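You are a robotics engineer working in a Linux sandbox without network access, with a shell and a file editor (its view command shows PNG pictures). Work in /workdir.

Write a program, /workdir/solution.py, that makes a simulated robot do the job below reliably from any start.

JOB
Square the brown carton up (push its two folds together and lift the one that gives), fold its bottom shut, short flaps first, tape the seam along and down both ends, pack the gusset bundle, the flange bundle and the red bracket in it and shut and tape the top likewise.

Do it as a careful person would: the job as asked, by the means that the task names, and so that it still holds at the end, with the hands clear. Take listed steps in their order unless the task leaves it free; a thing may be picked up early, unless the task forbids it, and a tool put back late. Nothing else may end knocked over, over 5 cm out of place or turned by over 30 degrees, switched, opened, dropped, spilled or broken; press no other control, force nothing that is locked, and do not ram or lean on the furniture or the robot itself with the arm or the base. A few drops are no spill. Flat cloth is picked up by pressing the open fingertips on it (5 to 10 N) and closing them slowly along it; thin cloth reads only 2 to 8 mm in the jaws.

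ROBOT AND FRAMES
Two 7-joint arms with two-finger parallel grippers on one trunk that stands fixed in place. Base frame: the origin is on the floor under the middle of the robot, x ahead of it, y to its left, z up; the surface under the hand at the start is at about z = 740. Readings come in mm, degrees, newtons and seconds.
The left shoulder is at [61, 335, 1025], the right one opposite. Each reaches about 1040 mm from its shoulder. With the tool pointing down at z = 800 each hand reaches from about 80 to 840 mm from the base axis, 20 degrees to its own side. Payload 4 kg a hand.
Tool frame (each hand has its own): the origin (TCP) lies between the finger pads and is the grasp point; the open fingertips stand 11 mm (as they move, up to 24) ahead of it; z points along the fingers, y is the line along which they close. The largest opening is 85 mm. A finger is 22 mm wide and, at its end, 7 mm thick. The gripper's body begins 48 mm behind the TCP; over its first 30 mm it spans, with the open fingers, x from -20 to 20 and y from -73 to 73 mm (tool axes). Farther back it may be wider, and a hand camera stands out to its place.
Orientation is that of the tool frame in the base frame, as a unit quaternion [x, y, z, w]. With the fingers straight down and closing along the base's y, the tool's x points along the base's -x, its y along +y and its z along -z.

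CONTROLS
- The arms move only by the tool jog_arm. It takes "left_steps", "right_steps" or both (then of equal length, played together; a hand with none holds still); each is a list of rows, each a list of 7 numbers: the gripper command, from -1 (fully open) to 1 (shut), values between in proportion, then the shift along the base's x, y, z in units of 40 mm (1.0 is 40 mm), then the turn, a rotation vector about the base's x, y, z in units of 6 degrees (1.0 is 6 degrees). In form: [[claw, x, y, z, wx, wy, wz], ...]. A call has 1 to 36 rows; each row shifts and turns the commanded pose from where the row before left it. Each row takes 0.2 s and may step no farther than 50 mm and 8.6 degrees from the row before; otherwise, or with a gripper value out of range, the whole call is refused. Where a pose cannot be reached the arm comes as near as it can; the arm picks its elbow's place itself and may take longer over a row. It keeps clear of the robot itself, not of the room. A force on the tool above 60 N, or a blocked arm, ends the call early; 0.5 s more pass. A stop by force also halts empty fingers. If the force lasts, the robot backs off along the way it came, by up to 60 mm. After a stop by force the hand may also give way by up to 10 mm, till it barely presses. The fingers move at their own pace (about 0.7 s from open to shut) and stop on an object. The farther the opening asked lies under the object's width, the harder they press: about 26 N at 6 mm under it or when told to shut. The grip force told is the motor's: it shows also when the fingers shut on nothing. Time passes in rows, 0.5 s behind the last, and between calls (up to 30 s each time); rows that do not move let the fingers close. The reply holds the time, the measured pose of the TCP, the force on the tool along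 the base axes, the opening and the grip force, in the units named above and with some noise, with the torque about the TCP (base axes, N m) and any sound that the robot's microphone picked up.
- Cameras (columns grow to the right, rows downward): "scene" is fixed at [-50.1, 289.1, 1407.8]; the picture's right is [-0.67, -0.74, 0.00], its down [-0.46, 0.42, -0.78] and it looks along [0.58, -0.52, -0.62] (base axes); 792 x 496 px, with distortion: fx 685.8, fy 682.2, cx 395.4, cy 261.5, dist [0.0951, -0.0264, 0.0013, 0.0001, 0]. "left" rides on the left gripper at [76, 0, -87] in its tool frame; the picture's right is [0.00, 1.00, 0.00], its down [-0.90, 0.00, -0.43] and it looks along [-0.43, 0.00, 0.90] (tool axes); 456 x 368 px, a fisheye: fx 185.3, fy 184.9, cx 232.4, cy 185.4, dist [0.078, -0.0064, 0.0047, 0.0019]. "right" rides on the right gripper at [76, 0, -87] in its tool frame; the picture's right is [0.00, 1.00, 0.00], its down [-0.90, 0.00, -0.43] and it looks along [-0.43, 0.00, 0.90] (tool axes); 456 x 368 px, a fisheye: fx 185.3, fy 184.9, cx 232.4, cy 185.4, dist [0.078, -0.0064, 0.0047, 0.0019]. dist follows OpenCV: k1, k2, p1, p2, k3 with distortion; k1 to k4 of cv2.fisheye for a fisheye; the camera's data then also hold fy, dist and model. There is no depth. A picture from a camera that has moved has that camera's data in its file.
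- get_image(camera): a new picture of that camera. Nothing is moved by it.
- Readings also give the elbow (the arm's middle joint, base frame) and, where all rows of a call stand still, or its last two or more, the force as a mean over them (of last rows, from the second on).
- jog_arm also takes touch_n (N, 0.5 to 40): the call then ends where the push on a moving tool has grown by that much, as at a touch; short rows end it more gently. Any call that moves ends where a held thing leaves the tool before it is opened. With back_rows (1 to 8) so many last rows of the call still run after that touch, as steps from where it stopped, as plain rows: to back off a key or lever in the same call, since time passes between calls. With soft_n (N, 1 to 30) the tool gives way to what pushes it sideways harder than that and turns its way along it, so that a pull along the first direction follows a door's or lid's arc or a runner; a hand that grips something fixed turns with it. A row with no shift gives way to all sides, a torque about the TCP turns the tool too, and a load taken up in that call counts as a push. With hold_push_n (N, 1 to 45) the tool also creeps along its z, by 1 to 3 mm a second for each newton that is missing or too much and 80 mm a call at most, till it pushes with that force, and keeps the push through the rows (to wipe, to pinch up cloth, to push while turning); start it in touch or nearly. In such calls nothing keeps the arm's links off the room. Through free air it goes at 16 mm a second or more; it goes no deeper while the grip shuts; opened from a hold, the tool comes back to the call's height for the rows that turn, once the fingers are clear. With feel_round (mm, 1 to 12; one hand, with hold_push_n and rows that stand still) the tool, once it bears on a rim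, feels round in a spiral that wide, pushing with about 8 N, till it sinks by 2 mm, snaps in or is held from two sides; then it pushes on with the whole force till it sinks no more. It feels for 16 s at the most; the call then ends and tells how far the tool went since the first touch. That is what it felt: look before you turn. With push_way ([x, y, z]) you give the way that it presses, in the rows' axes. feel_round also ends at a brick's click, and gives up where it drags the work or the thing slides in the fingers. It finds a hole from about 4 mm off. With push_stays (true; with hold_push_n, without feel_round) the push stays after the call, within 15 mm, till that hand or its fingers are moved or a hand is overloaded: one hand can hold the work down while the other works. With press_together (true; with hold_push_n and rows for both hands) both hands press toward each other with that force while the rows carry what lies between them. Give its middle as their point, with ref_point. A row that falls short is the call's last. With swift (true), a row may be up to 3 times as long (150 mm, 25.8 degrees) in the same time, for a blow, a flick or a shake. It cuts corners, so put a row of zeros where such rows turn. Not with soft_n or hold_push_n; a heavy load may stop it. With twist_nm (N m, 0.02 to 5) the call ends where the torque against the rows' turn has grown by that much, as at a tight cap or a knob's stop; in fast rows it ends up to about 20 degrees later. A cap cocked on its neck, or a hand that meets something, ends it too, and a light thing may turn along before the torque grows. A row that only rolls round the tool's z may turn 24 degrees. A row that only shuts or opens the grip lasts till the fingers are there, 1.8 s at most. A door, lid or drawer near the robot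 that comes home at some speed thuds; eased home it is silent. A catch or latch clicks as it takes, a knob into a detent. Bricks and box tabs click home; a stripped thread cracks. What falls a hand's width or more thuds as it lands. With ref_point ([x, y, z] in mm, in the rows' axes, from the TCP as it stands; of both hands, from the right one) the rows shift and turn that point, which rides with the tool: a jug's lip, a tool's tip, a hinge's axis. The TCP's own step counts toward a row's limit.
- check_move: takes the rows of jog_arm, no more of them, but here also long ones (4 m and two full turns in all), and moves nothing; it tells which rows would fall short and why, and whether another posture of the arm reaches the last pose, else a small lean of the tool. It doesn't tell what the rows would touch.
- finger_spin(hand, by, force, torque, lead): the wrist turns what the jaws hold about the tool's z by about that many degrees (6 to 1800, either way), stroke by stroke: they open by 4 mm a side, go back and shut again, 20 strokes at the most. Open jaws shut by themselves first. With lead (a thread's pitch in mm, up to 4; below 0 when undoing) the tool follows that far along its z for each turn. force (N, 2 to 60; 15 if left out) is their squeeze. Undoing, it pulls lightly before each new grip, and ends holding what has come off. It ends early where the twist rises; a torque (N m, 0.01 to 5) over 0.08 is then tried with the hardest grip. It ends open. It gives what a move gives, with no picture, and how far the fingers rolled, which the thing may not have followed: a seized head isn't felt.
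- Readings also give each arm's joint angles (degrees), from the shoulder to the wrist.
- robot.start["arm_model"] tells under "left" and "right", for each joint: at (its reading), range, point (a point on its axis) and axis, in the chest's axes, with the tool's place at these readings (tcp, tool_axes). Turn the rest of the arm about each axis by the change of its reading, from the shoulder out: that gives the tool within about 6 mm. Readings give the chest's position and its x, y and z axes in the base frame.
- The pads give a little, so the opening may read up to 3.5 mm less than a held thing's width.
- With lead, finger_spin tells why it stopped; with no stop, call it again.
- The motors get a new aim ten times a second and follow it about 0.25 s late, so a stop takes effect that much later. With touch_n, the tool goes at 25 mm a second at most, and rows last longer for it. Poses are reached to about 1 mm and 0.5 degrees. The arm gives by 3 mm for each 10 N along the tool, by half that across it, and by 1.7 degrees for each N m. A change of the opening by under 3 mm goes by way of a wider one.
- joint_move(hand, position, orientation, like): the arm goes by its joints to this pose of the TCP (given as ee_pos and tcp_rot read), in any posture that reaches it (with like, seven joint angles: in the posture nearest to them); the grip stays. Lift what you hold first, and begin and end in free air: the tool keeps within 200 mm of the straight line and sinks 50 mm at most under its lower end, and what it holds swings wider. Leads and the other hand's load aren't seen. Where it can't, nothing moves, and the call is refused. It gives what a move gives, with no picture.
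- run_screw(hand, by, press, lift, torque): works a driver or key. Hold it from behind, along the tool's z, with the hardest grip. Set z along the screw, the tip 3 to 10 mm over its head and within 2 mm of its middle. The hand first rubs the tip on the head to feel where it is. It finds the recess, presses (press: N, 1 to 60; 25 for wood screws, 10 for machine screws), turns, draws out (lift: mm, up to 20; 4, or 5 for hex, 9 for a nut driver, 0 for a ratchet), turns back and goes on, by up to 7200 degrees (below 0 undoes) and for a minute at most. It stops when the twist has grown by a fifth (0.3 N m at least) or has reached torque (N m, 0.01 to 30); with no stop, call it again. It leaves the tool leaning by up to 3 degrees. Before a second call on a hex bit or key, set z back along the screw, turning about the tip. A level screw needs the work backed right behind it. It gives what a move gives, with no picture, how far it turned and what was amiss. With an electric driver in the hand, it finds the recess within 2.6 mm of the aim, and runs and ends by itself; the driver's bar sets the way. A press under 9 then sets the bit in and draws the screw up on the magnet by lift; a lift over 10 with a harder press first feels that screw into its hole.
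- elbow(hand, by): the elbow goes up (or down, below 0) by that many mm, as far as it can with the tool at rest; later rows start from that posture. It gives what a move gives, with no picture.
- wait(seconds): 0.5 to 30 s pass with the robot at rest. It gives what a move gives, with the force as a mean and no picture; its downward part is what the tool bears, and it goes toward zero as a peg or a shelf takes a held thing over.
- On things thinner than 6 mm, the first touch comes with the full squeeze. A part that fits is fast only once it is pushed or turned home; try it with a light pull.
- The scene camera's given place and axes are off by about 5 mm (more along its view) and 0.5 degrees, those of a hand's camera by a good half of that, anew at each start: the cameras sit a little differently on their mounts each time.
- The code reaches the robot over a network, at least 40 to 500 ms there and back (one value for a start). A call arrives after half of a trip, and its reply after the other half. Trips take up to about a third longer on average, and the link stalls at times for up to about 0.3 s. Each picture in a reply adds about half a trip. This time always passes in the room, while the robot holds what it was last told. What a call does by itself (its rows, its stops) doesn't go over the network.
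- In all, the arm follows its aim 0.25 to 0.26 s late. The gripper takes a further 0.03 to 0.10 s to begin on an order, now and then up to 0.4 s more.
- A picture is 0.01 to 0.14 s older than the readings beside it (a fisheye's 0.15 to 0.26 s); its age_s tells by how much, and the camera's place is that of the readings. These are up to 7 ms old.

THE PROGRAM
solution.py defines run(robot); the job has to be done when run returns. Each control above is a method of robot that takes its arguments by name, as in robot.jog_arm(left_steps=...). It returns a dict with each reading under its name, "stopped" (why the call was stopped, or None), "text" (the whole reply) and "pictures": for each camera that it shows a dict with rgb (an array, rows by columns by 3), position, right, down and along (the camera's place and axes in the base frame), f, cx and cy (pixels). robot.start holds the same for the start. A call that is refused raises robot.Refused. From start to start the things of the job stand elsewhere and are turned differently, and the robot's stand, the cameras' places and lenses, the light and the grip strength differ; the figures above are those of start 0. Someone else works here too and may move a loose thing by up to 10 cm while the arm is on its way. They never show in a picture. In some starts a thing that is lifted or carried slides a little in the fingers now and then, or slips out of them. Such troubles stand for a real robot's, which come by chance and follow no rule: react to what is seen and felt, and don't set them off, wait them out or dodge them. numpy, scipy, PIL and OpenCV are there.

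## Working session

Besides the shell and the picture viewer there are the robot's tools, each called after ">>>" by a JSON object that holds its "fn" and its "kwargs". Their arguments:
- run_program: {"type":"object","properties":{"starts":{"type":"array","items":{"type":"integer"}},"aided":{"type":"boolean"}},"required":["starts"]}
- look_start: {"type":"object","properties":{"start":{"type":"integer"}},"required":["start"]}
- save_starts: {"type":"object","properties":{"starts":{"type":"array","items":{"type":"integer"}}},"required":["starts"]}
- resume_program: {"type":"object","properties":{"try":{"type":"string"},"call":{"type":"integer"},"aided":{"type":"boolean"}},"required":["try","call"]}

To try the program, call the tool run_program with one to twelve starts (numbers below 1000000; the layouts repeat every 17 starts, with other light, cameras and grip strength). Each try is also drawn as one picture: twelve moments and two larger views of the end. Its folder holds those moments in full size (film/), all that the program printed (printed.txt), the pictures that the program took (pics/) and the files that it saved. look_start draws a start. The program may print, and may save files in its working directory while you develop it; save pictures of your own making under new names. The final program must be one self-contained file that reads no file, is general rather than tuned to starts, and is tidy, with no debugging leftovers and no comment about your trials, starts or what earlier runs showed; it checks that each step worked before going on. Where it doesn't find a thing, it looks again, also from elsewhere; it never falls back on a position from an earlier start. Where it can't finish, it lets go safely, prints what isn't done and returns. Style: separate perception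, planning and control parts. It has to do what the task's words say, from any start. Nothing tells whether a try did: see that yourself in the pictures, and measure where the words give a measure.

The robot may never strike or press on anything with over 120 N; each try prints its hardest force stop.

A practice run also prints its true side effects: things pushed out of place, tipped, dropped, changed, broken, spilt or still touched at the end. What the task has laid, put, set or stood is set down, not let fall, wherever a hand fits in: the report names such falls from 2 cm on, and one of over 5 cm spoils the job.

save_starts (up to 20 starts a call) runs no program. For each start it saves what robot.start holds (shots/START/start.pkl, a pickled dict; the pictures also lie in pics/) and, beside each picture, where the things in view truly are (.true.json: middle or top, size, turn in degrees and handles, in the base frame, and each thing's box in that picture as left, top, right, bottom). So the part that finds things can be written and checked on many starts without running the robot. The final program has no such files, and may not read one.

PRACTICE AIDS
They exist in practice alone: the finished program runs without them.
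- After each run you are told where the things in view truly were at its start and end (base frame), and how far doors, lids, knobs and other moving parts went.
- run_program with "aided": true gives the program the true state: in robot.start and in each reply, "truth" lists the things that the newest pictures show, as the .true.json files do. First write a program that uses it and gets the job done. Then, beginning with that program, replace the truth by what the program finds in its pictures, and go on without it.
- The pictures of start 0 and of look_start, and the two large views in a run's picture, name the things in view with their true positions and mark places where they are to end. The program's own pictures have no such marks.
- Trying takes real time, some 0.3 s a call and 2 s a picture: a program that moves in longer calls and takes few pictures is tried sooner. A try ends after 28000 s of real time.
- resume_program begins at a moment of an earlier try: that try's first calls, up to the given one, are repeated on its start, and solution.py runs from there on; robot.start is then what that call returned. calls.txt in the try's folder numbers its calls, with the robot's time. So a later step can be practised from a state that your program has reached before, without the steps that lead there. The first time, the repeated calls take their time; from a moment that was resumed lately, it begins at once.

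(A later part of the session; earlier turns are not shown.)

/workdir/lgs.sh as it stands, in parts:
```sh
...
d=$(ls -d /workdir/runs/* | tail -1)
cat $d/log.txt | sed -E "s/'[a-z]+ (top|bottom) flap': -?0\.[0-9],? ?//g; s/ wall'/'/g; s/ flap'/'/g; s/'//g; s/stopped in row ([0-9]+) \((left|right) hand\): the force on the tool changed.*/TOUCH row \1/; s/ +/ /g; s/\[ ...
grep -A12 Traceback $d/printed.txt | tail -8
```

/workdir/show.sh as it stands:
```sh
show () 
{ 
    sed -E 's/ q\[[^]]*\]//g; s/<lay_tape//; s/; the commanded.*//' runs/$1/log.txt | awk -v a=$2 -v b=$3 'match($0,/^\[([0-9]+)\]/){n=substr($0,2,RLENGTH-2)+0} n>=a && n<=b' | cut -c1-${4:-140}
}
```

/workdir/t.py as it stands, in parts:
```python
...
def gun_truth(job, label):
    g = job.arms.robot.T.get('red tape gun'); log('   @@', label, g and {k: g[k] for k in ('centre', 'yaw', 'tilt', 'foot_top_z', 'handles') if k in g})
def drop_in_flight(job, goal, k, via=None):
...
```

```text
truly, at the end (base frame, mm): brown carton middle [389.0, -126.0, 864.0], turned -145.0 degrees; gusset bundle middle [538.0, 181.0, 754.0], turned 146.0 degrees; brown carton inside top [433.0, -189.0, 906.0], turned -145.0 degrees; flange bundle middle [485.0, 101.0, 757.0], turned 146.0 degrees; red bracket middle [433.0, 22.0, 763.0], turned 146.0 degrees; brown carton front bottom flap middle [406.0, -151.0, 935.0], turned to 53.1 degrees (shut 90.0, open 0.0); brown carton left bottom flap middle [492.0, -146.0, 905.0], turned to 94.3 degrees (shut 90.0, open 0.0); brown carton right bottom flap middle [372.0, -233.0, 904.0], turned to 95.9 degrees (shut 90.0, open 0.0); brown carton back bottom flap middle [458.0, -228.0, 935.0], turned to 53.2 degrees (shut 90.0, open 0.0); brown carton left wall middle [523.0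, -125.0, 864.0], turned to 88.8 degrees (shut 90.0, open 0.0); brown carton front top flap middle [389.0, -126.0, 778.0], turned to 1.0 degrees (shut 90.0, open 0.0); brown carton right wall middle [341.0, -254.0, 864.0], turned to 88.8 degrees (shut 90.0, open 0.0); green goods tray middle [485.0, 101.0, 745.0], turned 146.0 degrees; brown carton back wall middle [475.0, -253.0, 864.0], turned to 91.2 degrees (shut 90.0, open 0.0); brown carton left top flap middle [523.0, -125.0, 782.0], turned to 0.0 degrees (shut 90.0, open 0.0); brown carton right top flap middle [341.0, -254.0, 782.0], turned to 0.0 degrees (shut 90.0, open 0.0)
truly, parts that move: brown carton back top flap turns from 90 (shut) to 0 (open) degrees: 0 at the start, 0 to 1.5 on the way, 0.6 at the end; brown carton right top flap turns from 90 (shut) to 0 (open) degrees: -0 at the start, -0 to -0 on the way, 0 at the end; brown carton back wall turns from 90 (shut) to 0 (open) degrees: 178 at the start, 45 to 178 on the way, 91.2 at the end; brown carton right wall turns from 90 (shut) to 0 (open) degrees: 2 at the start, 2 to 135 on the way, 88.8 at the end; brown carton front top flap turns from 90 (shut) to 0 (open) degrees: 0 at the start, 0 to 1 on the way, 1 at the end; brown carton left top flap turns from 90 (shut) to 0 (open) degrees: 0 at the start, 0 to 0 on the way, 0 at the end; brown carton back bottom flap turns from 90 (shut) to 0 (open) degrees: 0 at the start, 0 to 90.5 on the way, 53.2 at the end; brown carton right bottom flap turns from 90 (shut) to 0 (open) degrees: -0 at the start, -0 to 158.7 on the way, 95.9 at the end
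Trying to square the carton up: there was no room for the fingers beside a fold.
Not yet done: square the carton up.
Trying to look: the tape gun is not to be seen.
Trying to put back: the tape gun is not to be seen.
Trying to put back: the tape gun is not to be seen.
Not yet done: put back.
Trying to put back: the tape gun is not to be seen.
Trying to put back: the tape gun is not to be seen.
Not yet done: put back.
The carton is packed, shut and taped.

start 75: the program ran to its end; ended at 540 s after 211 calls; force stops 0; side effects: none; picture: runs/061_start75/film.png
truly, at the start (base frame, mm): brown carton middle [493.0, -79.0, 742.0], turned -66.0 degrees; gusset bundle middle [508.0, 214.0, 754.0], turned -106.0 degrees; brown carton inside top [455.0, -97.0, 818.0], turned -66.0 degrees; flange bundle middle [599.0, 189.0, 757.0], turned -106.0 degrees; red bracket middle [691.0, 163.0, 763.0], turned -106.0 degrees; brown carton back wall middle [555.0, -216.0, 751.0], turned to 178.0 degrees (shut 90.0, open 0.0); brown carton back bottom flap middle [477.0, -251.0, 751.0], turned to 0.0 degrees (shut 90.0, open 0.0); brown carton right wall middle [570.0, -248.0, 744.0], turned to 2.0 degrees (shut 90.0, open 0.0); brown carton right bottom flap middle [495.0, -282.0, 744.0], turned to -0.0 degrees (shut 90.0, open 0.0); brown carton back top flap middle [634.0, -180.0, 751.0], turned to 0.0 degrees (shut 90.0, open 0.0); brown carton front bottom flap middle [415.0, -115.0, 742.0], turned to 0.0 degrees (shut 90.0, open 0.0); brown carton left wall middle [479.0, -47.0, 748.0], turned to 2.0 degrees (shut 90.0, open 0.0); brown carton right top flap middle [645.0, -214.0, 744.0], turned to -0.0 degrees (shut 90.0, open 0.0); brown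 carton left bottom flap middle [404.0, -81.0, 748.0], turned to 0.0 degrees (shut 90.0, open 0.0); green goods tray middle [599.0, 189.0, 745.0], turned -106.0 degrees; brown carton front top flap middle [572.0, -44.0, 742.0], turned to 0.0 degrees (shut 90.0, open 0.0)
truly, at the end (base frame, mm): brown carton middle [380.0, -145.0, 864.0], turned -145.0 degrees; gusset bundle middle [508.0, 214.0, 754.0], turned -106.0 degrees; brown carton inside top [424.0, -208.0, 906.0], turned -145.0 degrees; flange bundle middle [599.0, 189.0, 757.0], turned -106.0 degrees; red bracket middle [691.0, 163.0, 763.0], turned -106.0 degrees; brown carton back bottom flap middle [450.0, -247.0, 935.0], turned to 53.3 degrees (shut 90.0, open 0.0); brown carton right bottom flap middle [363.0, -251.0, 903.0], turned to 97.2 degrees (shut 90.0, open 0.0); brown carton right wall middle [332.0, -273.0, 864.0], turned to 89.7 degrees (shut 90.0, open 0.0); brown carton front bottom flap middle [398.0, -171.0, 935.0], turned to 53.3 degrees (shut 90.0, open 0.0); brown carton back wall middle [467.0, -272.0, 864.0], turned to 90.3 degrees (shut 90.0, open 0.0); brown carton left bottom flap middle [484.0, -166.0, 905.0], turned to 95.3 degrees (shut 90.0, open 0.0); brown carton right top flap middle [332.0, -272.0, 782.0], turned to 0.1 degrees (shut 90.0, open 0.0); red tape gun middle [334.0, -383.0, 767.0], turned 2.0 degrees; brown carton back top flap middle [467.0, -272.0, 778.0], turned to 0.5 degrees (shut 90.0, open 0.0); brown carton left wall middle [516.0, -145.0, 864.0], turned to 89.7 degrees (shut 90.0, open 0.0); brown carton front top flap middle [380.0, -146.0, 778.0], turned to 1.1 degrees (shut 90.0, open 0.0)
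truly, parts that move: brown carton back wall turns from 90 (shut) to 0 (open) degrees: 178 at the start, 45 to 178 on the way, 90.3 at the end; brown carton back bottom flap turns from 90 (shut) to 0 (open) degrees: 0 at the start, 0 to 90.6 on the way, 53.3 at the end; brown carton right wall turns from 90 (shut) to 0 (open) degrees: 2 at the start, 2 to 135 on the way, 89.7 at the end; brown carton right bottom flap turns from 90 (shut) to 0 (open) degrees: -0 at the start, -0 to 159.9 on the way, 97.2 at the end; brown carton back top flap turns from 90 (shut) to 0 (open) degrees: 0 at the start, 0 to 1.5 on the way, 0.5 at the end; brown carton front bottom flap turns from 90 (shut) to 0 (open) degrees: 0 at the start, 0 to 90.5 on the way, 53.3 at the end; brown carton left wall turns from 90 (shut) to 0 (open) degrees: 2 at the start, 2 to 135 on the way, 89.7 at the end; brown carton right top flap turns from 90 (shut) to 0 (open) degrees: -0 at the start, -0 to 0.1 on the way, 0.1 at the end
Not yet done: stand it bottom up.
Trying to stand it bottom up: something is in the way of the fingers.
Not yet done: stand it bottom up.
Not yet done: stand it bottom up.
Not yet done: stand it bottom up.
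Trying to put back: the right hand cannot get to where it is needed.
Trying to put back: the right hand cannot get to where it is needed.
Not yet done: put back.
Trying to put back: the right hand cannot get to where it is needed.
Trying to put back: the right hand cannot get to where it is needed.
Not yet done: put back.
The carton is packed, shut and taped.

start 76: the program ran to its end; ended at 342 s after 115 calls; force stops 0; side effects: none; picture: runs/061_start76/film.png
truly, at the start (base frame, mm): brown carton middle [501.0, -230.0, 742.0], turned -95.0 degrees; gusset bundle middle [507.0, 219.0, 754.0], turned -172.0 degrees; brown carton inside top [459.0, -226.0, 818.0], turned -95.0 degrees; flange bundle middle [521.0, 125.0, 757.0], turned -172.0 degrees; red bracket middle [534.0, 31.0, 763.0], turned -172.0 degrees; green goods tray middle [521.0, 125.0, 745.0], turned -172.0 degrees; brown carton back bottom flap middle [402.0, -371.0, 751.0], turned to 0.0 degrees (shut 90.0, open 0.0); brown carton back wall middle [488.0, -379.0, 751.0], turned to 178.0 degrees (shut 90.0, open 0.0); brown carton front bottom flap middle [415.0, -222.0, 742.0], turned to 0.0 degrees (shut 90.0, open 0.0); brown carton left bottom flap middle [422.0, -187.0, 748.0], turned to 0.0 degrees (shut 90.0, open 0.0); brown carton back top flap middle [574.0, -386.0, 751.0], turned to 0.0 degrees (shut 90.0, open 0.0); brown carton left wall middle [504.0, -195.0, 748.0], turned to 2.0 degrees (shut 90.0, open 0.0); brown carton front top flap middle [587.0, -237.0, 742.0], turned to 0.0 degrees (shut 90.0, open 0.0); brown carton left top flap middle [586.0, -202.0, 748.0], turned to 0.0 degrees (shut 90.0, open 0.0); red tape gun middle [498.0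, -612.0, 769.0], turned 10.0 degrees; carton leaflet middle [806.0, -333.0, 873.0], turned -85.0 degrees
truly, at the end (base frame, mm): brown carton middle [318.0, -49.0, 864.0], turned -151.0 degrees; gusset bundle middle [507.0, 219.0, 754.0], turned -172.0 degrees; brown carton inside top [356.0, -116.0, 906.0], turned -151.0 degrees; flange bundle middle [521.0, 125.0, 757.0], turned -172.0 degrees; red bracket middle [534.0, 31.0, 763.0], turned -172.0 degrees; brown carton back bottom flap middle [373.0, -159.0, 935.0], turned to 53.4 degrees (shut 90.0, open 0.0); brown carton back wall middle [388.0, -186.0, 864.0], turned to 92.6 degrees (shut 90.0, open 0.0); brown carton front bottom flap middle [333.0, -75.0, 935.0], turned to 52.7 degrees (shut 90.0, open 0.0); brown carton left bottom flap middle [417.0, -80.0, 905.0], turned to 95.6 degrees (shut 90.0, open 0.0); brown carton right bottom flap middle [289.0, -155.0, 904.0], turned to 95.8 degrees (shut 90.0, open 0.0); brown carton left wall middle [451.0, -63.0, 864.0], turned to 87.4 degrees (shut 90.0, open 0.0); red tape gun middle [536.0, -294.0, 767.0], turned -54.0 degrees; brown carton back top flap middle [387.0, -185.0, 778.0], turned to 1.0 degrees (shut 90.0, open 0.0); brown carton right wall middle [256.0, -172.0, 864.0], turned to 87.4 degrees (shut 90.0, open 0.0); green goods tray middle [521.0, 125.0, 745.0], turned -172.0 degrees; brown carton left top flap middle [451.0, -63.0, 782.0], turned to -0.0 degrees (shut 90.0, open 0.0)
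truly, parts that move: brown carton back bottom flap turns from 90 (shut) to 0 (open) degrees: 0 at the start, 0 to 90.5 on the way, 53.4 at the end; brown carton back wall turns from 90 (shut) to 0 (open) degrees: 178 at the start, 45 to 178 on the way, 92.6 at the end; brown carton front bottom flap turns from 90 (shut) to 0 (open) degrees: 0 at the start, 0 to 89.9 on the way, 52.7 at the end; brown carton left bottom flap turns from 90 (shut) to 0 (open) degrees: 0 at the start, 0 to 157.4 on the way, 95.6 at the end; brown carton back top flap turns from 90 (shut) to 0 (open) degrees: 0 at the start, -1.1 to 2.5 on the way, 1 at the end; brown carton left wall turns from 90 (shut) to 0 (open) degrees: 2 at the start, 2 to 135 on the way, 87.4 at the end; brown carton front top flap turns from 90 (shut) to 0 (open) degrees: 0 at the start, -0.3 to 1.8 on the way, 1 at the end; brown carton left top flap turns from 90 (shut) to 0 (open) degrees: 0 at the start, 0 to 0 on the way, -0 at the end
Trying to put back: something is in the way of the fingers.
Not yet done: put back.
Trying to put back: something is in the way of the fingers.
Not yet done: put back.
The carton is packed, shut and taped.

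start 79: the program ran to its end; ended at 875 s after 358 calls; force stops 4, the hardest at 66 N; side effects: pc flanges was dropped, not set down; picture: runs/061_start79/film.png
truly, at the start (base frame, mm): gusset bundle middle [536.0, 22.0, 754.0], turned -3.0 degrees; brown carton inside top [491.0, -170.0, 818.0], turned -83.0 degrees; flange bundle middle [541.0, 117.0, 757.0], turned -3.0 degrees; red bracket middle [545.0, 212.0, 763.0], turned -3.0 degrees; brown carton back bottom flap middle [464.0, -324.0, 751.0], turned to 0.0 degrees (shut 90.0, open 0.0); brown carton back wall middle [550.0, -315.0, 751.0], turned to 178.0 degrees (shut 90.0, open 0.0); brown carton front bottom flap middle [447.0, -176.0, 742.0], turned to 0.0 degrees (shut 90.0, open 0.0); brown carton left bottom flap middle [447.0, -140.0, 748.0], turned to 0.0 degrees (shut 90.0, open 0.0); brown carton right bottom flap middle [472.0, -359.0, 744.0], turned to -0.0 degrees (shut 90.0, open 0.0); brown carton left wall middle [529.0, -131.0, 748.0], turned to 2.0 degrees (shut 90.0, open 0.0); brown carton right wall middle [554.0, -350.0, 744.0], turned to 2.0 degrees (shut 90.0, open 0.0); brown carton back top flap middle [636.0, -305.0, 751.0], turned to -0.0 degrees (shut 90.0, open 0.0); brown carton front top flap middle [619.0, -156.0, 742.0], turned to 0.0 degrees (shut 90.0, open 0.0); brown carton left top flap middle [611.0, -121.0, 748.0], turned to 0.0 degrees (shut 90.0, open 0.0); brown carton right top flap middle [636.0, -340.0, 744.0], turned to -0.0 degrees (shut 90.0, open 0.0); green goods tray middle [541.0, 117.0, 745.0], turned -3.0 degrees
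truly, at the end (base frame, mm): brown carton middle [522.0, -195.0, 790.0], turned -91.0 degrees; gusset bundle middle [448.0, -255.0, 756.0], turned 0.0 degrees; brown carton inside top [445.0, -194.0, 748.0], turned -91.0 degrees; red bracket middle [545.0, 212.0, 763.0], turned -3.0 degrees; brown carton back top flap middle [368.0, -193.0, 876.0], turned to 0.0 degrees (shut 90.0, open 0.0); brown carton left top flap middle [446.0, -83.0, 872.0], turned to 1.4 degrees (shut 90.0, open 0.0); brown carton front top flap middle [523.0, -195.0, 876.0], turned to -0.8 degrees (shut 90.0, open 0.0); brown carton right top flap middle [444.0, -306.0, 872.0], turned to 0.0 degrees (shut 90.0, open 0.0); brown carton back wall middle [368.0, -193.0, 790.0], turned to 90.3 degrees (shut 90.0, open 0.0); brown carton left wall middle [446.0, -82.0, 790.0], turned to 89.7 degrees (shut 90.0, open 0.0); brown carton left bottom flap middle [446.0, -120.0, 747.0], turned to 92.2 degrees (shut 90.0, open 0.0); red tape gun middle [464.0, -630.0, 769.0], turned 17.0 degrees; brown carton right wall middle [444.0, -306.0, 790.0], turned to 89.7 degrees (shut 90.0, open 0.0); brown carton back bottom flap middle [407.0, -194.0, 742.0], turned to 90.2 degrees (shut 90.0, open 0.0); brown carton front bottom flap middle [484.0, -194.0, 742.0], turned to 90.3 degrees (shut 90.0, open 0.0); brown carton right bottom flap middle [444.0, -268.0, 746.0], turned to 89.9 degrees (shut 90.0, open 0.0)
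truly, parts that move: brown carton back bottom flap turns from 90 (shut) to 0 (open) degrees: 0 at the start, 0 to 90.7 on the way, 90.2 at the end; brown carton back wall turns from 90 (shut) to 0 (open) degrees: 178 at the start, 45 to 178 on the way, 90.3 at the end; brown carton front bottom flap turns from 90 (shut) to 0 (open) degrees: 0 at the start, 0 to 90.7 on the way, 90.3 at the end; brown carton left bottom flap turns from 90 (shut) to 0 (open) degrees: 0 at the start, 0 to 156.7 on the way, 92.2 at the end; brown carton right bottom flap turns from 90 (shut) to 0 (open) degrees: -0 at the start, -0 to 156.2 on the way, 89.9 at the end; brown carton left wall turns from 90 (shut) to 0 (open) degrees: 2 at the start, 2 to 135 on the way, 89.7 at the end; brown carton right wall turns from 90 (shut) to 0 (open) degrees: 2 at the start, 2 to 135 on the way, 89.7 at the end; brown carton back top flap turns from 90 (shut) to 0 (open) degrees: -0 at the start, -1.3 to 2.6 on the way, 0 at the end
Trying to square the carton up: there was no room for the fingers beside a fold.
Not yet done: square the carton up.
Trying to square the carton up: there was no room for the fingers beside a fold.
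Not yet done: square the carton up.
Not yet done: stand it bottom up.
The flange bundle has slipped out of the hand.
Not yet done: pack the flange bundle.
Trying to pack the flange bundle: a hand met something on its way (stopped in row 4 (left hand): the force on the tool passed its limit at 63 N (the readings are from after the stop); the commanded pose is now the measured one).
Not yet done: pack the flange bundle.
Trying to pack the flange bundle: a hand met something on its way (stopped in row 4 (left hand): the force on the tool passed its limit at 64 N (the readings are from after the stop); the commanded pose is now the measured one).
Not yet done: pack the flange bundle.
Trying to pack the flange bundle: a hand met something on its way (stopped in row 4 (left hand): the force on the tool passed its limit at 66 N (the readings are from after the stop); the commanded pose is now the measured one).
Not yet done: pack the flange bundle.
Trying to pack the flange bundle: a hand met something on its way (stopped in row 4 (left hand): the force on the tool passed its limit at 65 N (the readings are from after the stop); the commanded pose is now the measured one).
Not yet done: pack the flange bundle.
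Not done: pack the flange bundle, pack the red bracket, fold the short top flaps, fold the long top flaps, tape the top, put the tape gun back after the top.

start 80: the program ran to its end; ended at 964 s after 354 calls; force stops 5, the hardest at 64 N; side effects: pc gussets was dropped, not set down; picture: runs/061_start80/film.png
truly, at the start (base frame, mm): brown carton middle [366.0, -111.0, 742.0], turned -75.0 degrees; gusset bundle middle [629.0, 166.0, 754.0], turned 96.0 degrees; brown carton inside top [325.0, -121.0, 818.0], turned -75.0 degrees; flange bundle middle [534.0, 155.0, 757.0], turned 96.0 degrees; red bracket middle [440.0, 145.0, 763.0], turned 96.0 degrees; brown carton back top flap middle [487.0, -234.0, 751.0], turned to 0.0 degrees (shut 90.0, open 0.0); brown carton back wall middle [404.0, -256.0, 751.0], turned to 178.0 degrees (shut 90.0, open 0.0); green goods tray middle [534.0, 155.0, 745.0], turned 96.0 degrees; carton leaflet middle [733.0, -210.0, 873.0], turned -110.0 degrees; brown carton front top flap middle [449.0, -89.0, 742.0], turned to 0.0 degrees (shut 90.0, open 0.0); brown carton back bottom flap middle [320.0, -277.0, 751.0], turned to 0.0 degrees (shut 90.0, open 0.0); brown carton left top flap middle [437.0, -56.0, 748.0], turned to 0.0 degrees (shut 90.0, open 0.0); brown carton left wall middle [357.0, -77.0, 748.0], turned to 2.0 degrees (shut 90.0, open 0.0); brown carton front bottom flap middle [282.0, -132.0, 742.0], turned to 0.0 degrees (shut 90.0, open 0.0); brown carton left bottom flap middle [277.0, -97.0, 748.0], turned to 0.0 degrees (shut 90.0, open 0.0); red tape gun middle [484.0, -625.0, 769.0], turned 1.0 degrees
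truly, at the end (base frame, mm): brown carton middle [519.0, -215.0, 790.0], turned -93.0 degrees; gusset bundle middle [469.0, -159.0, 756.0], turned -120.0 degrees; brown carton inside top [442.0, -212.0, 748.0], turned -93.0 degrees; red bracket middle [423.0, -212.0, 761.0], turned 178.0 degrees; brown carton back top flap middle [366.0, -206.0, 876.0], turned to 1.2 degrees (shut 90.0, open 0.0); brown carton front top flap middle [515.0, -215.0, 876.0], turned to 5.3 degrees (shut 90.0, open 0.0); brown carton right top flap middle [439.0, -284.0, 837.0], turned to 85.8 degrees (shut 90.0, open 0.0); brown carton left top flap middle [445.0, -136.0, 843.0], turned to 76.8 degrees (shut 90.0, open 0.0); brown carton back wall middle [366.0, -206.0, 790.0], turned to 89.3 degrees (shut 90.0, open 0.0); brown carton right wall middle [437.0, -322.0, 790.0], turned to 90.7 degrees (shut 90.0, open 0.0); brown carton left wall middle [448.0, -99.0, 790.0], turned to 90.7 degrees (shut 90.0, open 0.0); brown carton back bottom flap middle [404.0, -208.0, 742.0], turned to 90.0 degrees (shut 90.0, open 0.0); brown carton right bottom flap middle [439.0, -284.0, 748.0], turned to 93.9 degrees (shut 90.0, open 0.0); brown carton front bottom flap middle [481.0, -214.0, 742.0], turned to 90.0 degrees (shut 90.0, open 0.0); brown carton left bottom flap middle [445.0, -137.0, 745.0], turned to 89.7 degrees (shut 90.0, open 0.0); green goods tray middle [534.0, 155.0, 745.0], turned 96.0 degrees
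truly, parts that move: brown carton back top flap turns from 90 (shut) to 0 (open) degrees: 0 at the start, -0.6 to 9.9 on the way, 1.2 at the end; brown carton back wall turns from 90 (shut) to 0 (open) degrees: 178 at the start, 45 to 178 on the way, 89.3 at the end; brown carton front top flap turns from 90 (shut) to 0 (open) degrees: 0 at the start, -1.9 to 14.7 on the way, 5.3 at the end; brown carton back bottom flap turns from 90 (shut) to 0 (open) degrees: 0 at the start, 0 to 90.7 on the way, 90 at the end; brown carton left top flap turns from 90 (shut) to 0 (open) degrees: 0 at the start, 0 to 127.4 on the way, 76.8 at the end; brown carton left wall turns from 90 (shut) to 0 (open) degrees: 2 at the start, 2 to 135 on the way, 90.7 at the end; brown carton front bottom flap turns from 90 (shut) to 0 (open) degrees: 0 at the start, 0 to 90.8 on the way, 90 at the end; brown carton left bottom flap turns from 90 (shut) to 0 (open) degrees: 0 at the start, 0 to 158.1 on the way, 89.7 at the end
Not yet done: turn it over.
The gusset bundle has slipped out of the hand.
The red bracket has slipped out of the hand.
Not yet done: pack the red bracket.
Trying to fold the long top flaps: a hand was stopped (stopped in row 9 (right hand): the force on the tool passed its limit at 63 N (the readings are from after the stop); the commanded pose is now the measured one).
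Not yet done: fold the long top flaps.
Trying to fold the long top flaps: a hand was stopped (stopped in row 8 (right hand): the force on the tool passed its limit at 63 N (the readings are from after the stop); the commanded pose is now the measured one).
Not yet done: fold the long top flaps.
Trying to fold the long top flaps: a hand was stopped (stopped in row 13 (right hand): the force on the tool passed its limit at 64 N (the readings are from after the stop); the commanded pose is now the measured one).
Not yet done: fold the long top flaps.
Trying to fold the long top flaps: a hand was stopped (stopped in row 8 (right hand): the force on the tool passed its limit at 63 N (the readings are from after the stop); the commanded pose is now the measured one).
Not yet done: fold the long top flaps.
Trying to fold the long top flaps: a hand was stopped (stopped in row 8 (right hand): the force on the tool passed its limit at 61 N (the readings are from after the stop); the commanded pose is now the measured one).
Not yet done: fold the long top flaps.
Not done: fold the long top flaps, tape the top, put the tape gun back after the top.

start 82: the program ran to its end; ended at 1146 s after 396 calls; force stops 0; side effects: none; picture: runs/061_start82/film.png
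truly, at the start (base frame, mm): brown carton middle [488.0, -124.0, 742.0], turned -75.0 degrees; gusset bundle middle [370.0, 203.0, 754.0], turned -87.0 degrees; brown carton inside top [448.0, -134.0, 818.0], turned -75.0 degrees; flange bundle middle [465.0, 207.0, 757.0], turned -87.0 degrees; red bracket middle [560.0, 212.0, 763.0], turned -87.0 degrees; brown carton back wall middle [527.0, -268.0, 751.0], turned to 178.0 degrees (shut 90.0, open 0.0); green goods tray middle [465.0, 207.0, 745.0], turned -87.0 degrees; brown carton back bottom flap middle [444.0, -291.0, 751.0], turned to 0.0 degrees (shut 90.0, open 0.0); brown carton back top flap middle [611.0, -246.0, 751.0], turned to 0.0 degrees (shut 90.0, open 0.0); brown carton left wall middle [479.0, -90.0, 748.0], turned to 2.0 degrees (shut 90.0, open 0.0); brown carton front bottom flap middle [405.0, -146.0, 742.0], turned to 0.0 degrees (shut 90.0, open 0.0); brown carton front top flap middle [572.0, -101.0, 742.0], turned to 0.0 degrees (shut 90.0, open 0.0); brown carton left bottom flap middle [400.0, -111.0, 748.0], turned to 0.0 degrees (shut 90.0, open 0.0); brown carton left top flap middle [559.0, -68.0, 748.0], turned to 0.0 degrees (shut 90.0, open 0.0); red tape gun middle [482.0, -471.0, 769.0], turned -6.0 degrees; carton leaflet middle [836.0, -70.0, 873.0], turned -83.0 degrees
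truly, at the end (base frame, mm): brown carton middle [476.0, -281.0, 790.0], turned -141.0 degrees; brown carton right top flap middle [369.0, -268.0, 834.0], turned to 90.0 degrees (shut 90.0, open 0.0); brown carton left top flap middle [484.0, -175.0, 834.0], turned to 90.0 degrees (shut 90.0, open 0.0); brown carton back top flap middle [402.0, -192.0, 838.0], turned to 90.3 degrees (shut 90.0, open 0.0); brown carton front top flap middle [452.0, -251.0, 838.0], turned to 90.3 degrees (shut 90.0, open 0.0); brown carton right wall middle [340.0, -292.0, 790.0], turned to 89.3 degrees (shut 90.0, open 0.0); brown carton left wall middle [514.0, -151.0, 790.0], turned to 89.3 degrees (shut 90.0, open 0.0); brown carton back wall middle [378.0, -162.0, 790.0], turned to 90.7 degrees (shut 90.0, open 0.0); red tape gun middle [475.0, -476.0, 769.0], turned -8.0 degrees; carton leaflet middle [836.0, -70.0, 873.0], turned -83.0 degrees
truly, parts that move: brown carton back wall turns from 90 (shut) to 0 (open) degrees: 178 at the start, 45 to 178 on the way, 90.7 at the end; brown carton back bottom flap turns from 90 (shut) to 0 (open) degrees: 0 at the start, 0 to 90.7 on the way, 90 at the end; brown carton back top flap turns from 90 (shut) to 0 (open) degrees: 0 at the start, -0.3 to 90.3 on the way, 90.3 at the end; brown carton left wall turns from 90 (shut) to 0 (open) degrees: 2 at the start, 2 to 135 on the way, 89.3 at the end; brown carton front bottom flap turns from 90 (shut) to 0 (open) degrees: 0 at the start, 0 to 90.7 on the way, 90 at the end; brown carton front top flap turns from 90 (shut) to 0 (open) degrees: 0 at the start, -2.3 to 90.3 on the way, 90.3 at the end; brown carton left bottom flap turns from 90 (shut) to 0 (open) degrees: 0 at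 the start, 0 to 156.5 on the way, 89.7 at the end; brown carton left top flap turns from 90 (shut) to 0 (open) degrees: 0 at the start, 0 to 144.8 on the way, 90 at the end
The red bracket has slipped out of the hand.
Not yet done: pack the red bracket.
The carton is packed, shut and taped.

start 84: the program ran to its end; ended at 1029 s after 394 calls; force stops 0; side effects: none; picture: runs/061_start84/film.png
truly, at the start (base frame, mm): brown carton middle [396.0, -166.0, 742.0], turned -109.0 degrees; gusset bundle middle [680.0, 192.0, 754.0], turned 90.0 degrees; brown carton inside top [356.0, -152.0, 818.0], turned -109.0 degrees; flange bundle middle [585.0, 192.0, 757.0], turned 90.0 degrees; red bracket middle [490.0, 192.0, 763.0], turned 90.0 degrees; brown carton back top flap middle [428.0, -336.0, 751.0], turned to 0.0 degrees (shut 90.0, open 0.0); brown carton front top flap middle [477.0, -194.0, 742.0], turned to 0.0 degrees (shut 90.0, open 0.0); brown carton back wall middle [346.0, -307.0, 751.0], turned to 178.0 degrees (shut 90.0, open 0.0); brown carton left top flap middle [485.0, -160.0, 748.0], turned to 0.0 degrees (shut 90.0, open 0.0); green goods tray middle [585.0, 192.0, 745.0], turned 90.0 degrees; brown carton left wall middle [407.0, -132.0, 748.0], turned to 2.0 degrees (shut 90.0, open 0.0); brown carton back bottom flap middle [265.0, -278.0, 751.0], turned to 0.0 degrees (shut 90.0, open 0.0); carton leaflet middle [732.0, -151.0, 873.0], turned -95.0 degrees; brown carton right bottom flap middle [257.0, -313.0, 744.0], turned to -0.0 degrees (shut 90.0, open 0.0); brown carton front bottom flap middle [314.0, -137.0, 742.0], turned to 0.0 degrees (shut 90.0, open 0.0); brown carton left bottom flap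 middle [329.0, -105.0, 748.0], turned to 0.0 degrees (shut 90.0, open 0.0)
truly, at the end (base frame, mm): brown carton middle [476.0, -280.0, 790.0], turned -141.0 degrees; brown carton left top flap middle [484.0, -175.0, 834.0], turned to 90.0 degrees (shut 90.0, open 0.0); brown carton right top flap middle [369.0, -267.0, 834.0], turned to 90.0 degrees (shut 90.0, open 0.0); brown carton back top flap middle [402.0, -191.0, 838.0], turned to 90.3 degrees (shut 90.0, open 0.0); brown carton front top flap middle [452.0, -251.0, 838.0], turned to 90.3 degrees (shut 90.0, open 0.0); brown carton right wall middle [340.0, -291.0, 790.0], turned to 89.5 degrees (shut 90.0, open 0.0); brown carton left wall middle [514.0, -151.0, 790.0], turned to 89.5 degrees (shut 90.0, open 0.0); brown carton back wall middle [378.0, -162.0, 790.0], turned to 90.5 degrees (shut 90.0, open 0.0); carton leaflet middle [732.0, -152.0, 873.0], turned -95.0 degrees; red tape gun middle [469.0, -546.0, 769.0], turned -14.0 degrees
truly, parts that move: brown carton back top flap turns from 90 (shut) to 0 (open) degrees: 0 at the start, 0 to 90.4 on the way, 90.3 at the end; brown carton front top flap turns from 90 (shut) to 0 (open) degrees: 0 at the start, -2.2 to 90.4 on the way, 90.3 at the end; brown carton back wall turns from 90 (shut) to 0 (open) degrees: 178 at the start, 45 to 178 on the way, 90.5 at the end; brown carton left top flap turns from 90 (shut) to 0 (open) degrees: 0 at the start, 0 to 142.7 on the way, 90 at the end; brown carton left wall turns from 90 (shut) to 0 (open) degrees: 2 at the start, 2 to 135 on the way, 89.5 at the end; brown carton back bottom flap turns from 90 (shut) to 0 (open) degrees: 0 at the start, -1.3 to 90.7 on the way, 90 at the end; brown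 carton right bottom flap turns from 90 (shut) to 0 (open) degrees: -0 at the start, -0 to 159 on the way, 89.7 at the end; brown carton front bottom flap turns from 90 (shut) to 0 (open) degrees: 0 at the start, -1 to 90.7 on the way, 90 at the end
The flange bundle has slipped out of the hand.
Not yet done: pack the flange bundle.
The carton is packed, shut and taped.
```

```bash
cd /workdir; for s in 70 71 72 73 74 75 76; do echo "## $s"; grep -E "=== drop|@@|PRINT" runs/061_start$s/log.txt | sed -E "s/'//g; s/\.0//g; s/foot_top_z/z/" | cut -c1-170; done
```

```text
## 70
=== drop to 0.3 from call 59
   @@ landed to 0.3 {centre: [546, -404, 767], yaw: -86, tilt: 176, z: [727, 808], handles: [[557, -310, 761]]}
=== drop back 0.5 from call 115
   @@ landed back 0.5 {centre: [385, -454, 767], yaw: 42, tilt: 176, z: [726, 808], handles: [[305, -504, 760]]}
=== drop to 0.6 from call 170
   @@ landed to 0.6 {centre: [265, -448, 769], yaw: -16, tilt: 0, z: [740, 798], handles: [[170, -439, 769]]}
PRINT Trying to put back: the left hand cannot get to where it is needed.
PRINT Trying to put back: the right hand cannot get to where it is needed.
PRINT Not yet done: put back.
PRINT Trying to put back: the right hand cannot get to where it is needed.
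PRINT Trying to put back: the right hand cannot get to where it is needed.
PRINT Not yet done: put back.
   @@ stuck {centre: [265, -448, 769], yaw: -16, tilt: 0, z: [740, 798], handles: [[170, -439, 769]]}
PRINT The carton is packed, shut and taped.
## 71
=== drop back 0.3 from call 60
PRINT Trying to look: the tape gun is not to be seen.
   @@ landed back 0.3 None
PRINT Trying to put back: the tape gun is not to be seen.
PRINT Trying to put back: the tape gun is not to be seen.
PRINT Not yet done: put back.
PRINT Trying to put back: the tape gun is not to be seen.
PRINT Trying to put back: the tape gun is not to be seen.
PRINT Not yet done: put back.
   @@ stuck None
PRINT The carton is packed, shut and taped.
## 72
=== drop to 0.6 from call 59
   @@ landed to 0.6 {centre: [591, -243, 767], yaw: -108, tilt: 176, z: [727, 808], handles: [[636, -159, 761]]}
=== drop back 0.4 from call 113
   @@ landed back 0.4 {centre: [382, -358, 767], yaw: -35, tilt: 176, z: [727, 808], handles: [[316, -290, 761]]}
PRINT Trying to put back: a hand met something on its way (stopped in row 7 (right hand): the force on the tool passed its limit at 63 N (the readings are from after the 
PRINT Not yet done: put back.
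PRINT Trying to put back: the tape gun is not to be seen.
PRINT Not yet done: put back.
   @@ stuck {centre: [730, -547, 789], yaw: -152, tilt: 90, z: [676, 903], handles: [[813, -504, 772]]}
PRINT The carton is packed, shut and taped.
## 73
=== drop back 0.1 from call 58
   @@ landed back 0.1 {centre: [448, -504, 769], yaw: -15, tilt: 0, z: [740, 798], handles: [[353, -497, 769]]}
=== drop to 0.5 from call 103
   @@ landed to 0.5 {centre: [523, -262, 767], yaw: -109, tilt: 176, z: [727, 808], handles: [[571, -180, 761]]}
PRINT Trying to put back: the tape gun is not to be seen.
PRINT Not yet done: put back.
PRINT Trying to put back: the tape gun is not to be seen.
PRINT Trying to put back: the tape gun is not to be seen.
PRINT Not yet done: put back.
   @@ stuck {centre: [300, -638, 789], yaw: -107, tilt: 90, z: [676, 903], handles: [[328, -549, 772]]}
PRINT The carton is packed, shut and taped.
## 74
PRINT Trying to square the carton up: there was no room for the fingers beside a fold.
PRINT Not yet done: square the carton up.
=== drop to 0.8 from call 71
   @@ landed to 0.8 {centre: [476, -573, 769], yaw: -22, tilt: 0, z: [740, 798], handles: [[383, -554, 769]]}
=== drop back 0.25 from call 114
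PRINT Trying to look: the tape gun is not to be seen.
   @@ landed back 0.25 {centre: [345, -343, 785], yaw: -32, tilt: 90, z: [659, 911], handles: [[268, -295, 757]]}
PRINT Trying to put back: the tape gun is not to be seen.
PRINT Trying to put back: the tape gun is not to be seen.
PRINT Not yet done: put back.
PRINT Trying to put back: the tape gun is not to be seen.
PRINT Trying to put back: the tape gun is not to be seen.
PRINT Not yet done: put back.
   @@ stuck {centre: [345, -343, 785], yaw: -32, tilt: 90, z: [659, 911], handles: [[268, -295, 757]]}
PRINT The carton is packed, shut and taped.
## 75
PRINT Not yet done: stand it bottom up.
PRINT Trying to stand it bottom up: something is in the way of the fingers.
PRINT Not yet done: stand it bottom up.
PRINT Not yet done: stand it bottom up.
PRINT Not yet done: stand it bottom up.
=== drop back 0.45 from call 123
   @@ landed back 0.45 {centre: [334, -383, 767], yaw: 2, tilt: 174, z: [721, 812], handles: [[240, -369, 758]]}
PRINT Trying to put back: the right hand cannot get to where it is needed.
PRINT Trying to put back: the right hand cannot get to where it is needed.
PRINT Not yet done: put back.
PRINT Trying to put back: the right hand cannot get to where it is needed.
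PRINT Trying to put back: the right hand cannot get to where it is needed.
PRINT Not yet done: put back.
   @@ stuck {centre: [334, -383, 767], yaw: 2, tilt: 174, z: [721, 812], handles: [[240, -369, 758]]}
PRINT The carton is packed, shut and taped.
## 76
=== drop to 0.5 from call 61
   @@ landed to 0.5 {centre: [536, -294, 767], yaw: -54, tilt: 176, z: [727, 808], handles: [[494, -208, 761]]}
PRINT Trying to put back: something is in the way of the fingers.
PRINT Not yet done: put back.
PRINT Trying to put back: something is in the way of the fingers.
PRINT Not yet done: put back.
   @@ stuck {centre: [536, -294, 767], yaw: -54, tilt: 176, z: [727, 808], handles: [[494, -208, 761]]}
PRINT The carton is packed, shut and taped.
```

```bash
cd /workdir; . show.sh; show 061_start75 9 85 175 | grep -vE "search<|reach_carton<" | cut -c1-175
```

```text
[10] square 35s | l [437 40 765] F[0.7 0.3 0.4] g30/0 | r [610 -330 764] F[-1. -0.1 0.8] g30/0 
[11] square 37s | l [443 29 765] F[-9.4 17.7 6.8] g30/1 | r [606 -326 766] F[9.7 -17.6 -0.6] g30/0 
[12] square 40s | l [444 26 764] F[-5.7 12.6 5.4] g30/0 | r [607 -325 812] F[3.7 -10.5 1.3] g30/0 
[13] square 46s | l [492 -78 763] F[-1.8 5.4 -3. ] g30/1 | r [557 -214 887] F[2.9 -6.7 18. ] g30/0 
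[14] square 49s | r [560 -222 925] F[0. -0.5 -1.2] g30/0 
[15] square 52s | l [479 -55 864] F[-0.2 0.1 0.7] g30/0 | r [560 -222 985] F[-0.1 0.8 0.7] g30/0 
   @18 carton [[0.92]] [ 557 -211  740] -65.1 [78  0  0  0]  ERR [-7  2  0] -0.1 [80  0  0]
=== step 1 stand it bottom up from call 18
   @23 carton [[0.96]] [ 557 -216  740] -64.8 [79  0  0  0]  ERR [-2  0  0] 0.2 [80  0  0]
[25] clamp<carry 80s | l [497 -87 828] F[-0.1 0.5 -0.5] g55/0 | r [631 -371 826] F[-0.2 -0.7 0.3] g55/0 
[26] clamp<carry 83s | l [508 -109 828] F[-5.6 10.6 2.4] g55/2 | r [621 -353 827] F[5.5 -11.5 0. ] g56/2 
[27] carry<stand_up 90s | l [441 -68 884] F[-0.1 2.4 1.4] g56/0 | r [440 -322 884] F[-0.8 -2.7 -0.4] g55/1 
[28] carry<stand_up 93s | l [440 -67 862] F[-0.1 2.9 2. ] g57/0 | r [441 -324 860] F[0. -3. 0.7] g55/1 !! stopped in row 10 (left hand): the force on the tool changed by as mu
[29] let_go<carry 95s | l [440 -44 863] F[-0.1 0.5 -0.2] g55/0 | r [440 -347 860] F[-0.7 0.1 -0.2] g55/0 
[30] let_go<carry 96s | l [441 -25 994] F[-0.2 0. 0. ] g55/0 | r [440 -368 990] F[-0.4 0.1 -0.2] g55/0 
   @34 carton [[0.93, 0.56]] [ 450 -151  740] -82.1 [70  0  0  0] 
PRINT Not yet done: stand it bottom up.
=== step 1 stand it bottom up from call 34
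   @39 carton [[0.95]] [ 449 -151  740] -81.4 [69  0  0  0]  ERR [-3  0  0] 0.6 [71  0  0]
[41] clamp<carry 127s | l [429 -19 889] F[-0.2 -0.3 0.3] g55/0 | r [479 -337 893] F[1.1 -1.1 3. ] g55/0 !! stopped in row 3 (right hand): the force on the tool changed by as m
PRINT Trying to stand it bottom up: something is in the way of the fingers.
[42] 129s | l [430 -18 1076] F[0.2 -1.1 0.5] g55/0 | r [476 -334 1075] F[0.1 -0.5 0.5] g55/0 
   @44 carton [[0.8, 0.54]] [ 451 -179  740] -82.4 [80  0  0  0] 
PRINT Not yet done: stand it bottom up.
=== step 1 stand it bottom up from call 44
   @48 carton [[0.8]] [ 445 -151  740] -82.1 [72  0  0  0]  ERR [-3 -4  0] -0.1 [70  0  0]
   @54 carton [[0.96]] [ 449 -151  740] -81.7 [68  0  0  0] 
[56] clamp<carry 162s | l [430 -22 824] F[0.4 0.7 -0.2] g55/0 | r [476 -332 824] F[0.1 0.6 -0.3] g55/0 
[57] clamp<carry 165s | l [435 -45 824] F[-2.5 14.6 4.4] g55/3 | r [475 -311 823] F[2. -11.4 -0.4] g56/1 
[58] carry<stand_up 171s | l [439 -68 885] F[-0.4 -0.4 0.6] g55/0 | r [441 -319 885] F[0.5 0.1 0.2] g56/0 
[59] carry<stand_up 175s | l [440 -68 851] F[-0.3 -0.6 0. ] g55/0 | r [441 -320 850] F[-0.4 -0.1 0.6] g56/0 
[60] let_go<carry 177s | l [440 -43 851] F[0.4 -0.1 0.7] g55/0 | r [441 -345 851] F[0.4 0.2 -0.4] g56/0 
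[61] let_go<carry 179s | l [440 -23 980] F[0.5 0.2 0.7] g55/0 | r [441 -366 978] F[-0.7 0.1 0.4] g56/0 
   @65 carton [[0.93, 0.52]] [438 -55 740] -97.9 [42  0  0  0] 
PRINT Not yet done: stand it bottom up.
=== step 1 stand it bottom up from call 65
   @70 carton [[0.95]] [437 -53 740] -97.4 [40  0  0  0] 
[72] square<stand_up 213s | l [454 78 768] F[0.3 0.3 0.6] g30/0 | r [406 -290 863] F[0.1 0.6 -0.3] g30/0 
[73] square<stand_up 215s | l [453 69 767] F[0.2 7.6 1.3] g30/0 | r [407 -282 863] F[-1.2 -5.2 4.9] g30/0 
[74] square<stand_up 218s | l [445 6 768] F[0.4 0.1 -0.3] g29/0 | r [410 -268 907] F[-0.2 0.7 0.6] g30/0 
[75] square<stand_up 222s | l [443 -21 764] F[-0.7 3.3 -5. ] g29/0 | r [424 -165 882] F[-1.3 -4.7 11.4] g30/0 
[76] square<stand_up 224s | r [421 -177 925] F[-0.2 0.3 0.6] g30/0 
[77] square<stand_up 227s | l [445 7 864] F[-1. 0.4 -0.4] g29/0 | r [422 -177 985] F[-0.3 0.5 0.1] g30/0 
   @81 carton [[0.92, 0.45]] [ 421 -189  740] -97.4 [79  0  0  0] 
PRINT Not yet done: stand it bottom up.
=== step 1 stand it bottom up from call 81
   @87 carton [[0.96]] [ 420 -194  740] -97.0 [80  0  0  0]  ERR [-2  1  0] 0.0 [81  0  0]
```

```bash
cd /workdir; ls; wc -l src/*; cat build.sh; cat t.py
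```

```text
__pycache__
build.sh
cam.py
crop.py
dev.py
ds.py
fake.py
fakeall.sh
kin.py
lay.py
lg.sh
lgs.sh
mont.py
off.py
pics
pv.py
runs
shots
show.sh
sm.sh
solution.py
src
st.py
start0
sub.py
sweep.py
t.py
tp.py
v
  119 src/a_base.py
   63 src/b_dims.py
  436 src/c_see.py
  133 src/d_arm.py
  268 src/e_paths.py
  217 src/f_control.py
  558 src/g_steps.py
  113 src/z_dev.py
 1907 total
#!/bin/bash
# build.sh [test file]: final program without an argument, else with the dev tail and the test
cd /workdir
cat src/[a-y]_*.py > solution.py
if [ -n "$1" ]; then cat src/z_dev.py "$1" >> solution.py; fi
python3 -m py_compile solution.py
START = int(os.getcwd().split('start')[-1]) if 'start' in os.getcwd() else 0
def gun_truth(job, label):
    g = job.arms.robot.T.get('red tape gun'); log('   @@', label, g and {k: g[k] for k in ('centre', 'yaw', 'tilt', 'foot_top_z', 'handles') if k in g})
def drop_in_flight(job, goal, k, via=None):
    arms = job.arms
    path = via or arms.model['right'].flight(arms.joints('right'), arms.aim['right'], goal)
    path = resampled(arms.aim['right'], path, 18)
    path = [p._replace(gap=0 if i < k * 18 else 36) for i, p in enumerate(path + [path[-1]] * 4)][:int(k * 18) + 4]
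    arms.move({'right': path}, speed=220, turn=30); arms.grip('right', 0)
def gun_drops(job, plan):
    arms = job.arms
    for phase, k in plan:
        def act():
            job.slide_to(TAPING_SPOT); job.take_gun()
            way = [hand_for_roll(job.carton, r, job.hold) for r in TO_SEAM]
            if phase == 'to': drop_in_flight(job, way[0], k)
            else:
                home = arms.aim['right']
                arms.go({'right': hand_for_roll(job.carton, FROM_SEAM[-1], job.hold)}, turn=30); arms.swing_elbow('right', TAPING_SWIVEL)
                drop_in_flight(job, home, k)
            job.put_gun_down(); return True
        log(f'=== drop {phase} {k} from call {arms.robot.n}')
        job.attempt(Step('drop', 0, 0), act); arms.robot.T.pop('red tape gun', None)
        arms.rise(*HANDS); job.attempt(Step('look', 0, 0), lambda: (arms.robot.get_image(camera='left'), job.look_for_gun())); gun_truth(job, f'landed {phase} {k}')
        globals()['ATTEMPTS'] = 2
        if not job.perform(Step('put back', job.return_gun, job.gun_is_back)): gun_truth(job, 'stuck'); return
        job.look_for_carton(job.shape)
def inject(plan):
    """plan: {(tag, count of long calls with that tag): share of the call after which the load is let go}"""
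    old = Spy.__getattr__; seen = {}
    def ga(s, name):
        call = old(s, name)
        if name != 'jog_arm': return call
        def f(**kw):
            fr = sys._getframe(1); names = []
            while fr: names.append(fr.f_code.co_name); fr = fr.f_back
            tag = next((n for n in names if n in ('pack', 'carry')), None); rows = kw.get('left_steps', [])
            if tag == 'pack' and not (s.job.arms.holds('left') and 'set_down' not in names and 'take_good' not in names and len(rows) > 8): tag = None
            if tag == 'carry' and not (names[1] == 'carry' and len(rows) > 12 and 'touch_n' not in kw): tag = None
            if not tag: return call(**kw)
            seen[tag] = seen.get(tag, 0) + 1; k = plan.get((tag, seen[tag]))
            if k is None: return call(**kw)
            i = int(k * (len(rows) - 3)); log('   @@ inject', tag, seen[tag], i, 'of', len(rows))
            if tag == 'pack':
                call(left_steps=rows[:i] + [[-1] + r[1:] for r in rows[i:i + 3]]); r = call(left_steps=[[1] + [0] * 6] * 5)
            else:
                a = s.job.arms; d = unit(a.pose('right').p - a.pose('left').p) * 0.3
                r = call(**{h + '_steps': kw[h + '_steps'][:i] + [[kw[h + '_steps'][i][0], *map(float, END[h] * d), 0, 0, 0]] + kw[h + '_steps'][i:i + 3] for h in HANDS})
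            return dict(r, stopped='the held thing left the tool')
        return f
    Spy.__getattr__ = ga
GUN = {70: [('to', .3), ('back', .5), ('to', .6), ('back', .1), ('to', .9)], 71: [('back', .3), ('to', .45), ('back', .7), ('to', .75), ('back', 0)],
       72: [('to', .6), ('back', .4), ('to', .2), ('back', .2), ('to', 1)], 73: [('back', .1), ('to', .5), ('back', .6), ('to', .8), ('to', .35)],
       74: [('to', .8), ('back', .25), ('to', .4), ('back', .55), ('to', .65)], 75: [('back', .45), ('to', .7), ('back', .15), ('to', .55), ('to', .95)],
       76: [('to', .5), ('back', 0), ('to', .85), ('back', .35), ('to', .25)]}
LOADS = {69: {('pack', 1): .3, ('pack', 3): .6, ('pack', 5): .9}, 79: {('carry', 1): .4, ('pack', 2): .45, ('pack', 4): .15},
         80: {('carry', 2): .3, ('pack', 1): .75, ('pack', 3): .1}, 82: {('carry', 3): .6, ('pack', 3): .5}, 84: {('carry', 1): .85, ('carry', 5): .2, ('pack', 2): .7}}
def run(robot):
    if START in GUN:
        old = _Job.steps
        def steps(self): return old(self)[:4] + [Step('drops', lambda: gun_drops(self, GUN[START]), lambda: True)]
        _Job.steps = steps
    if START in LOADS: inject(LOADS[START])
    drive(robot)
```

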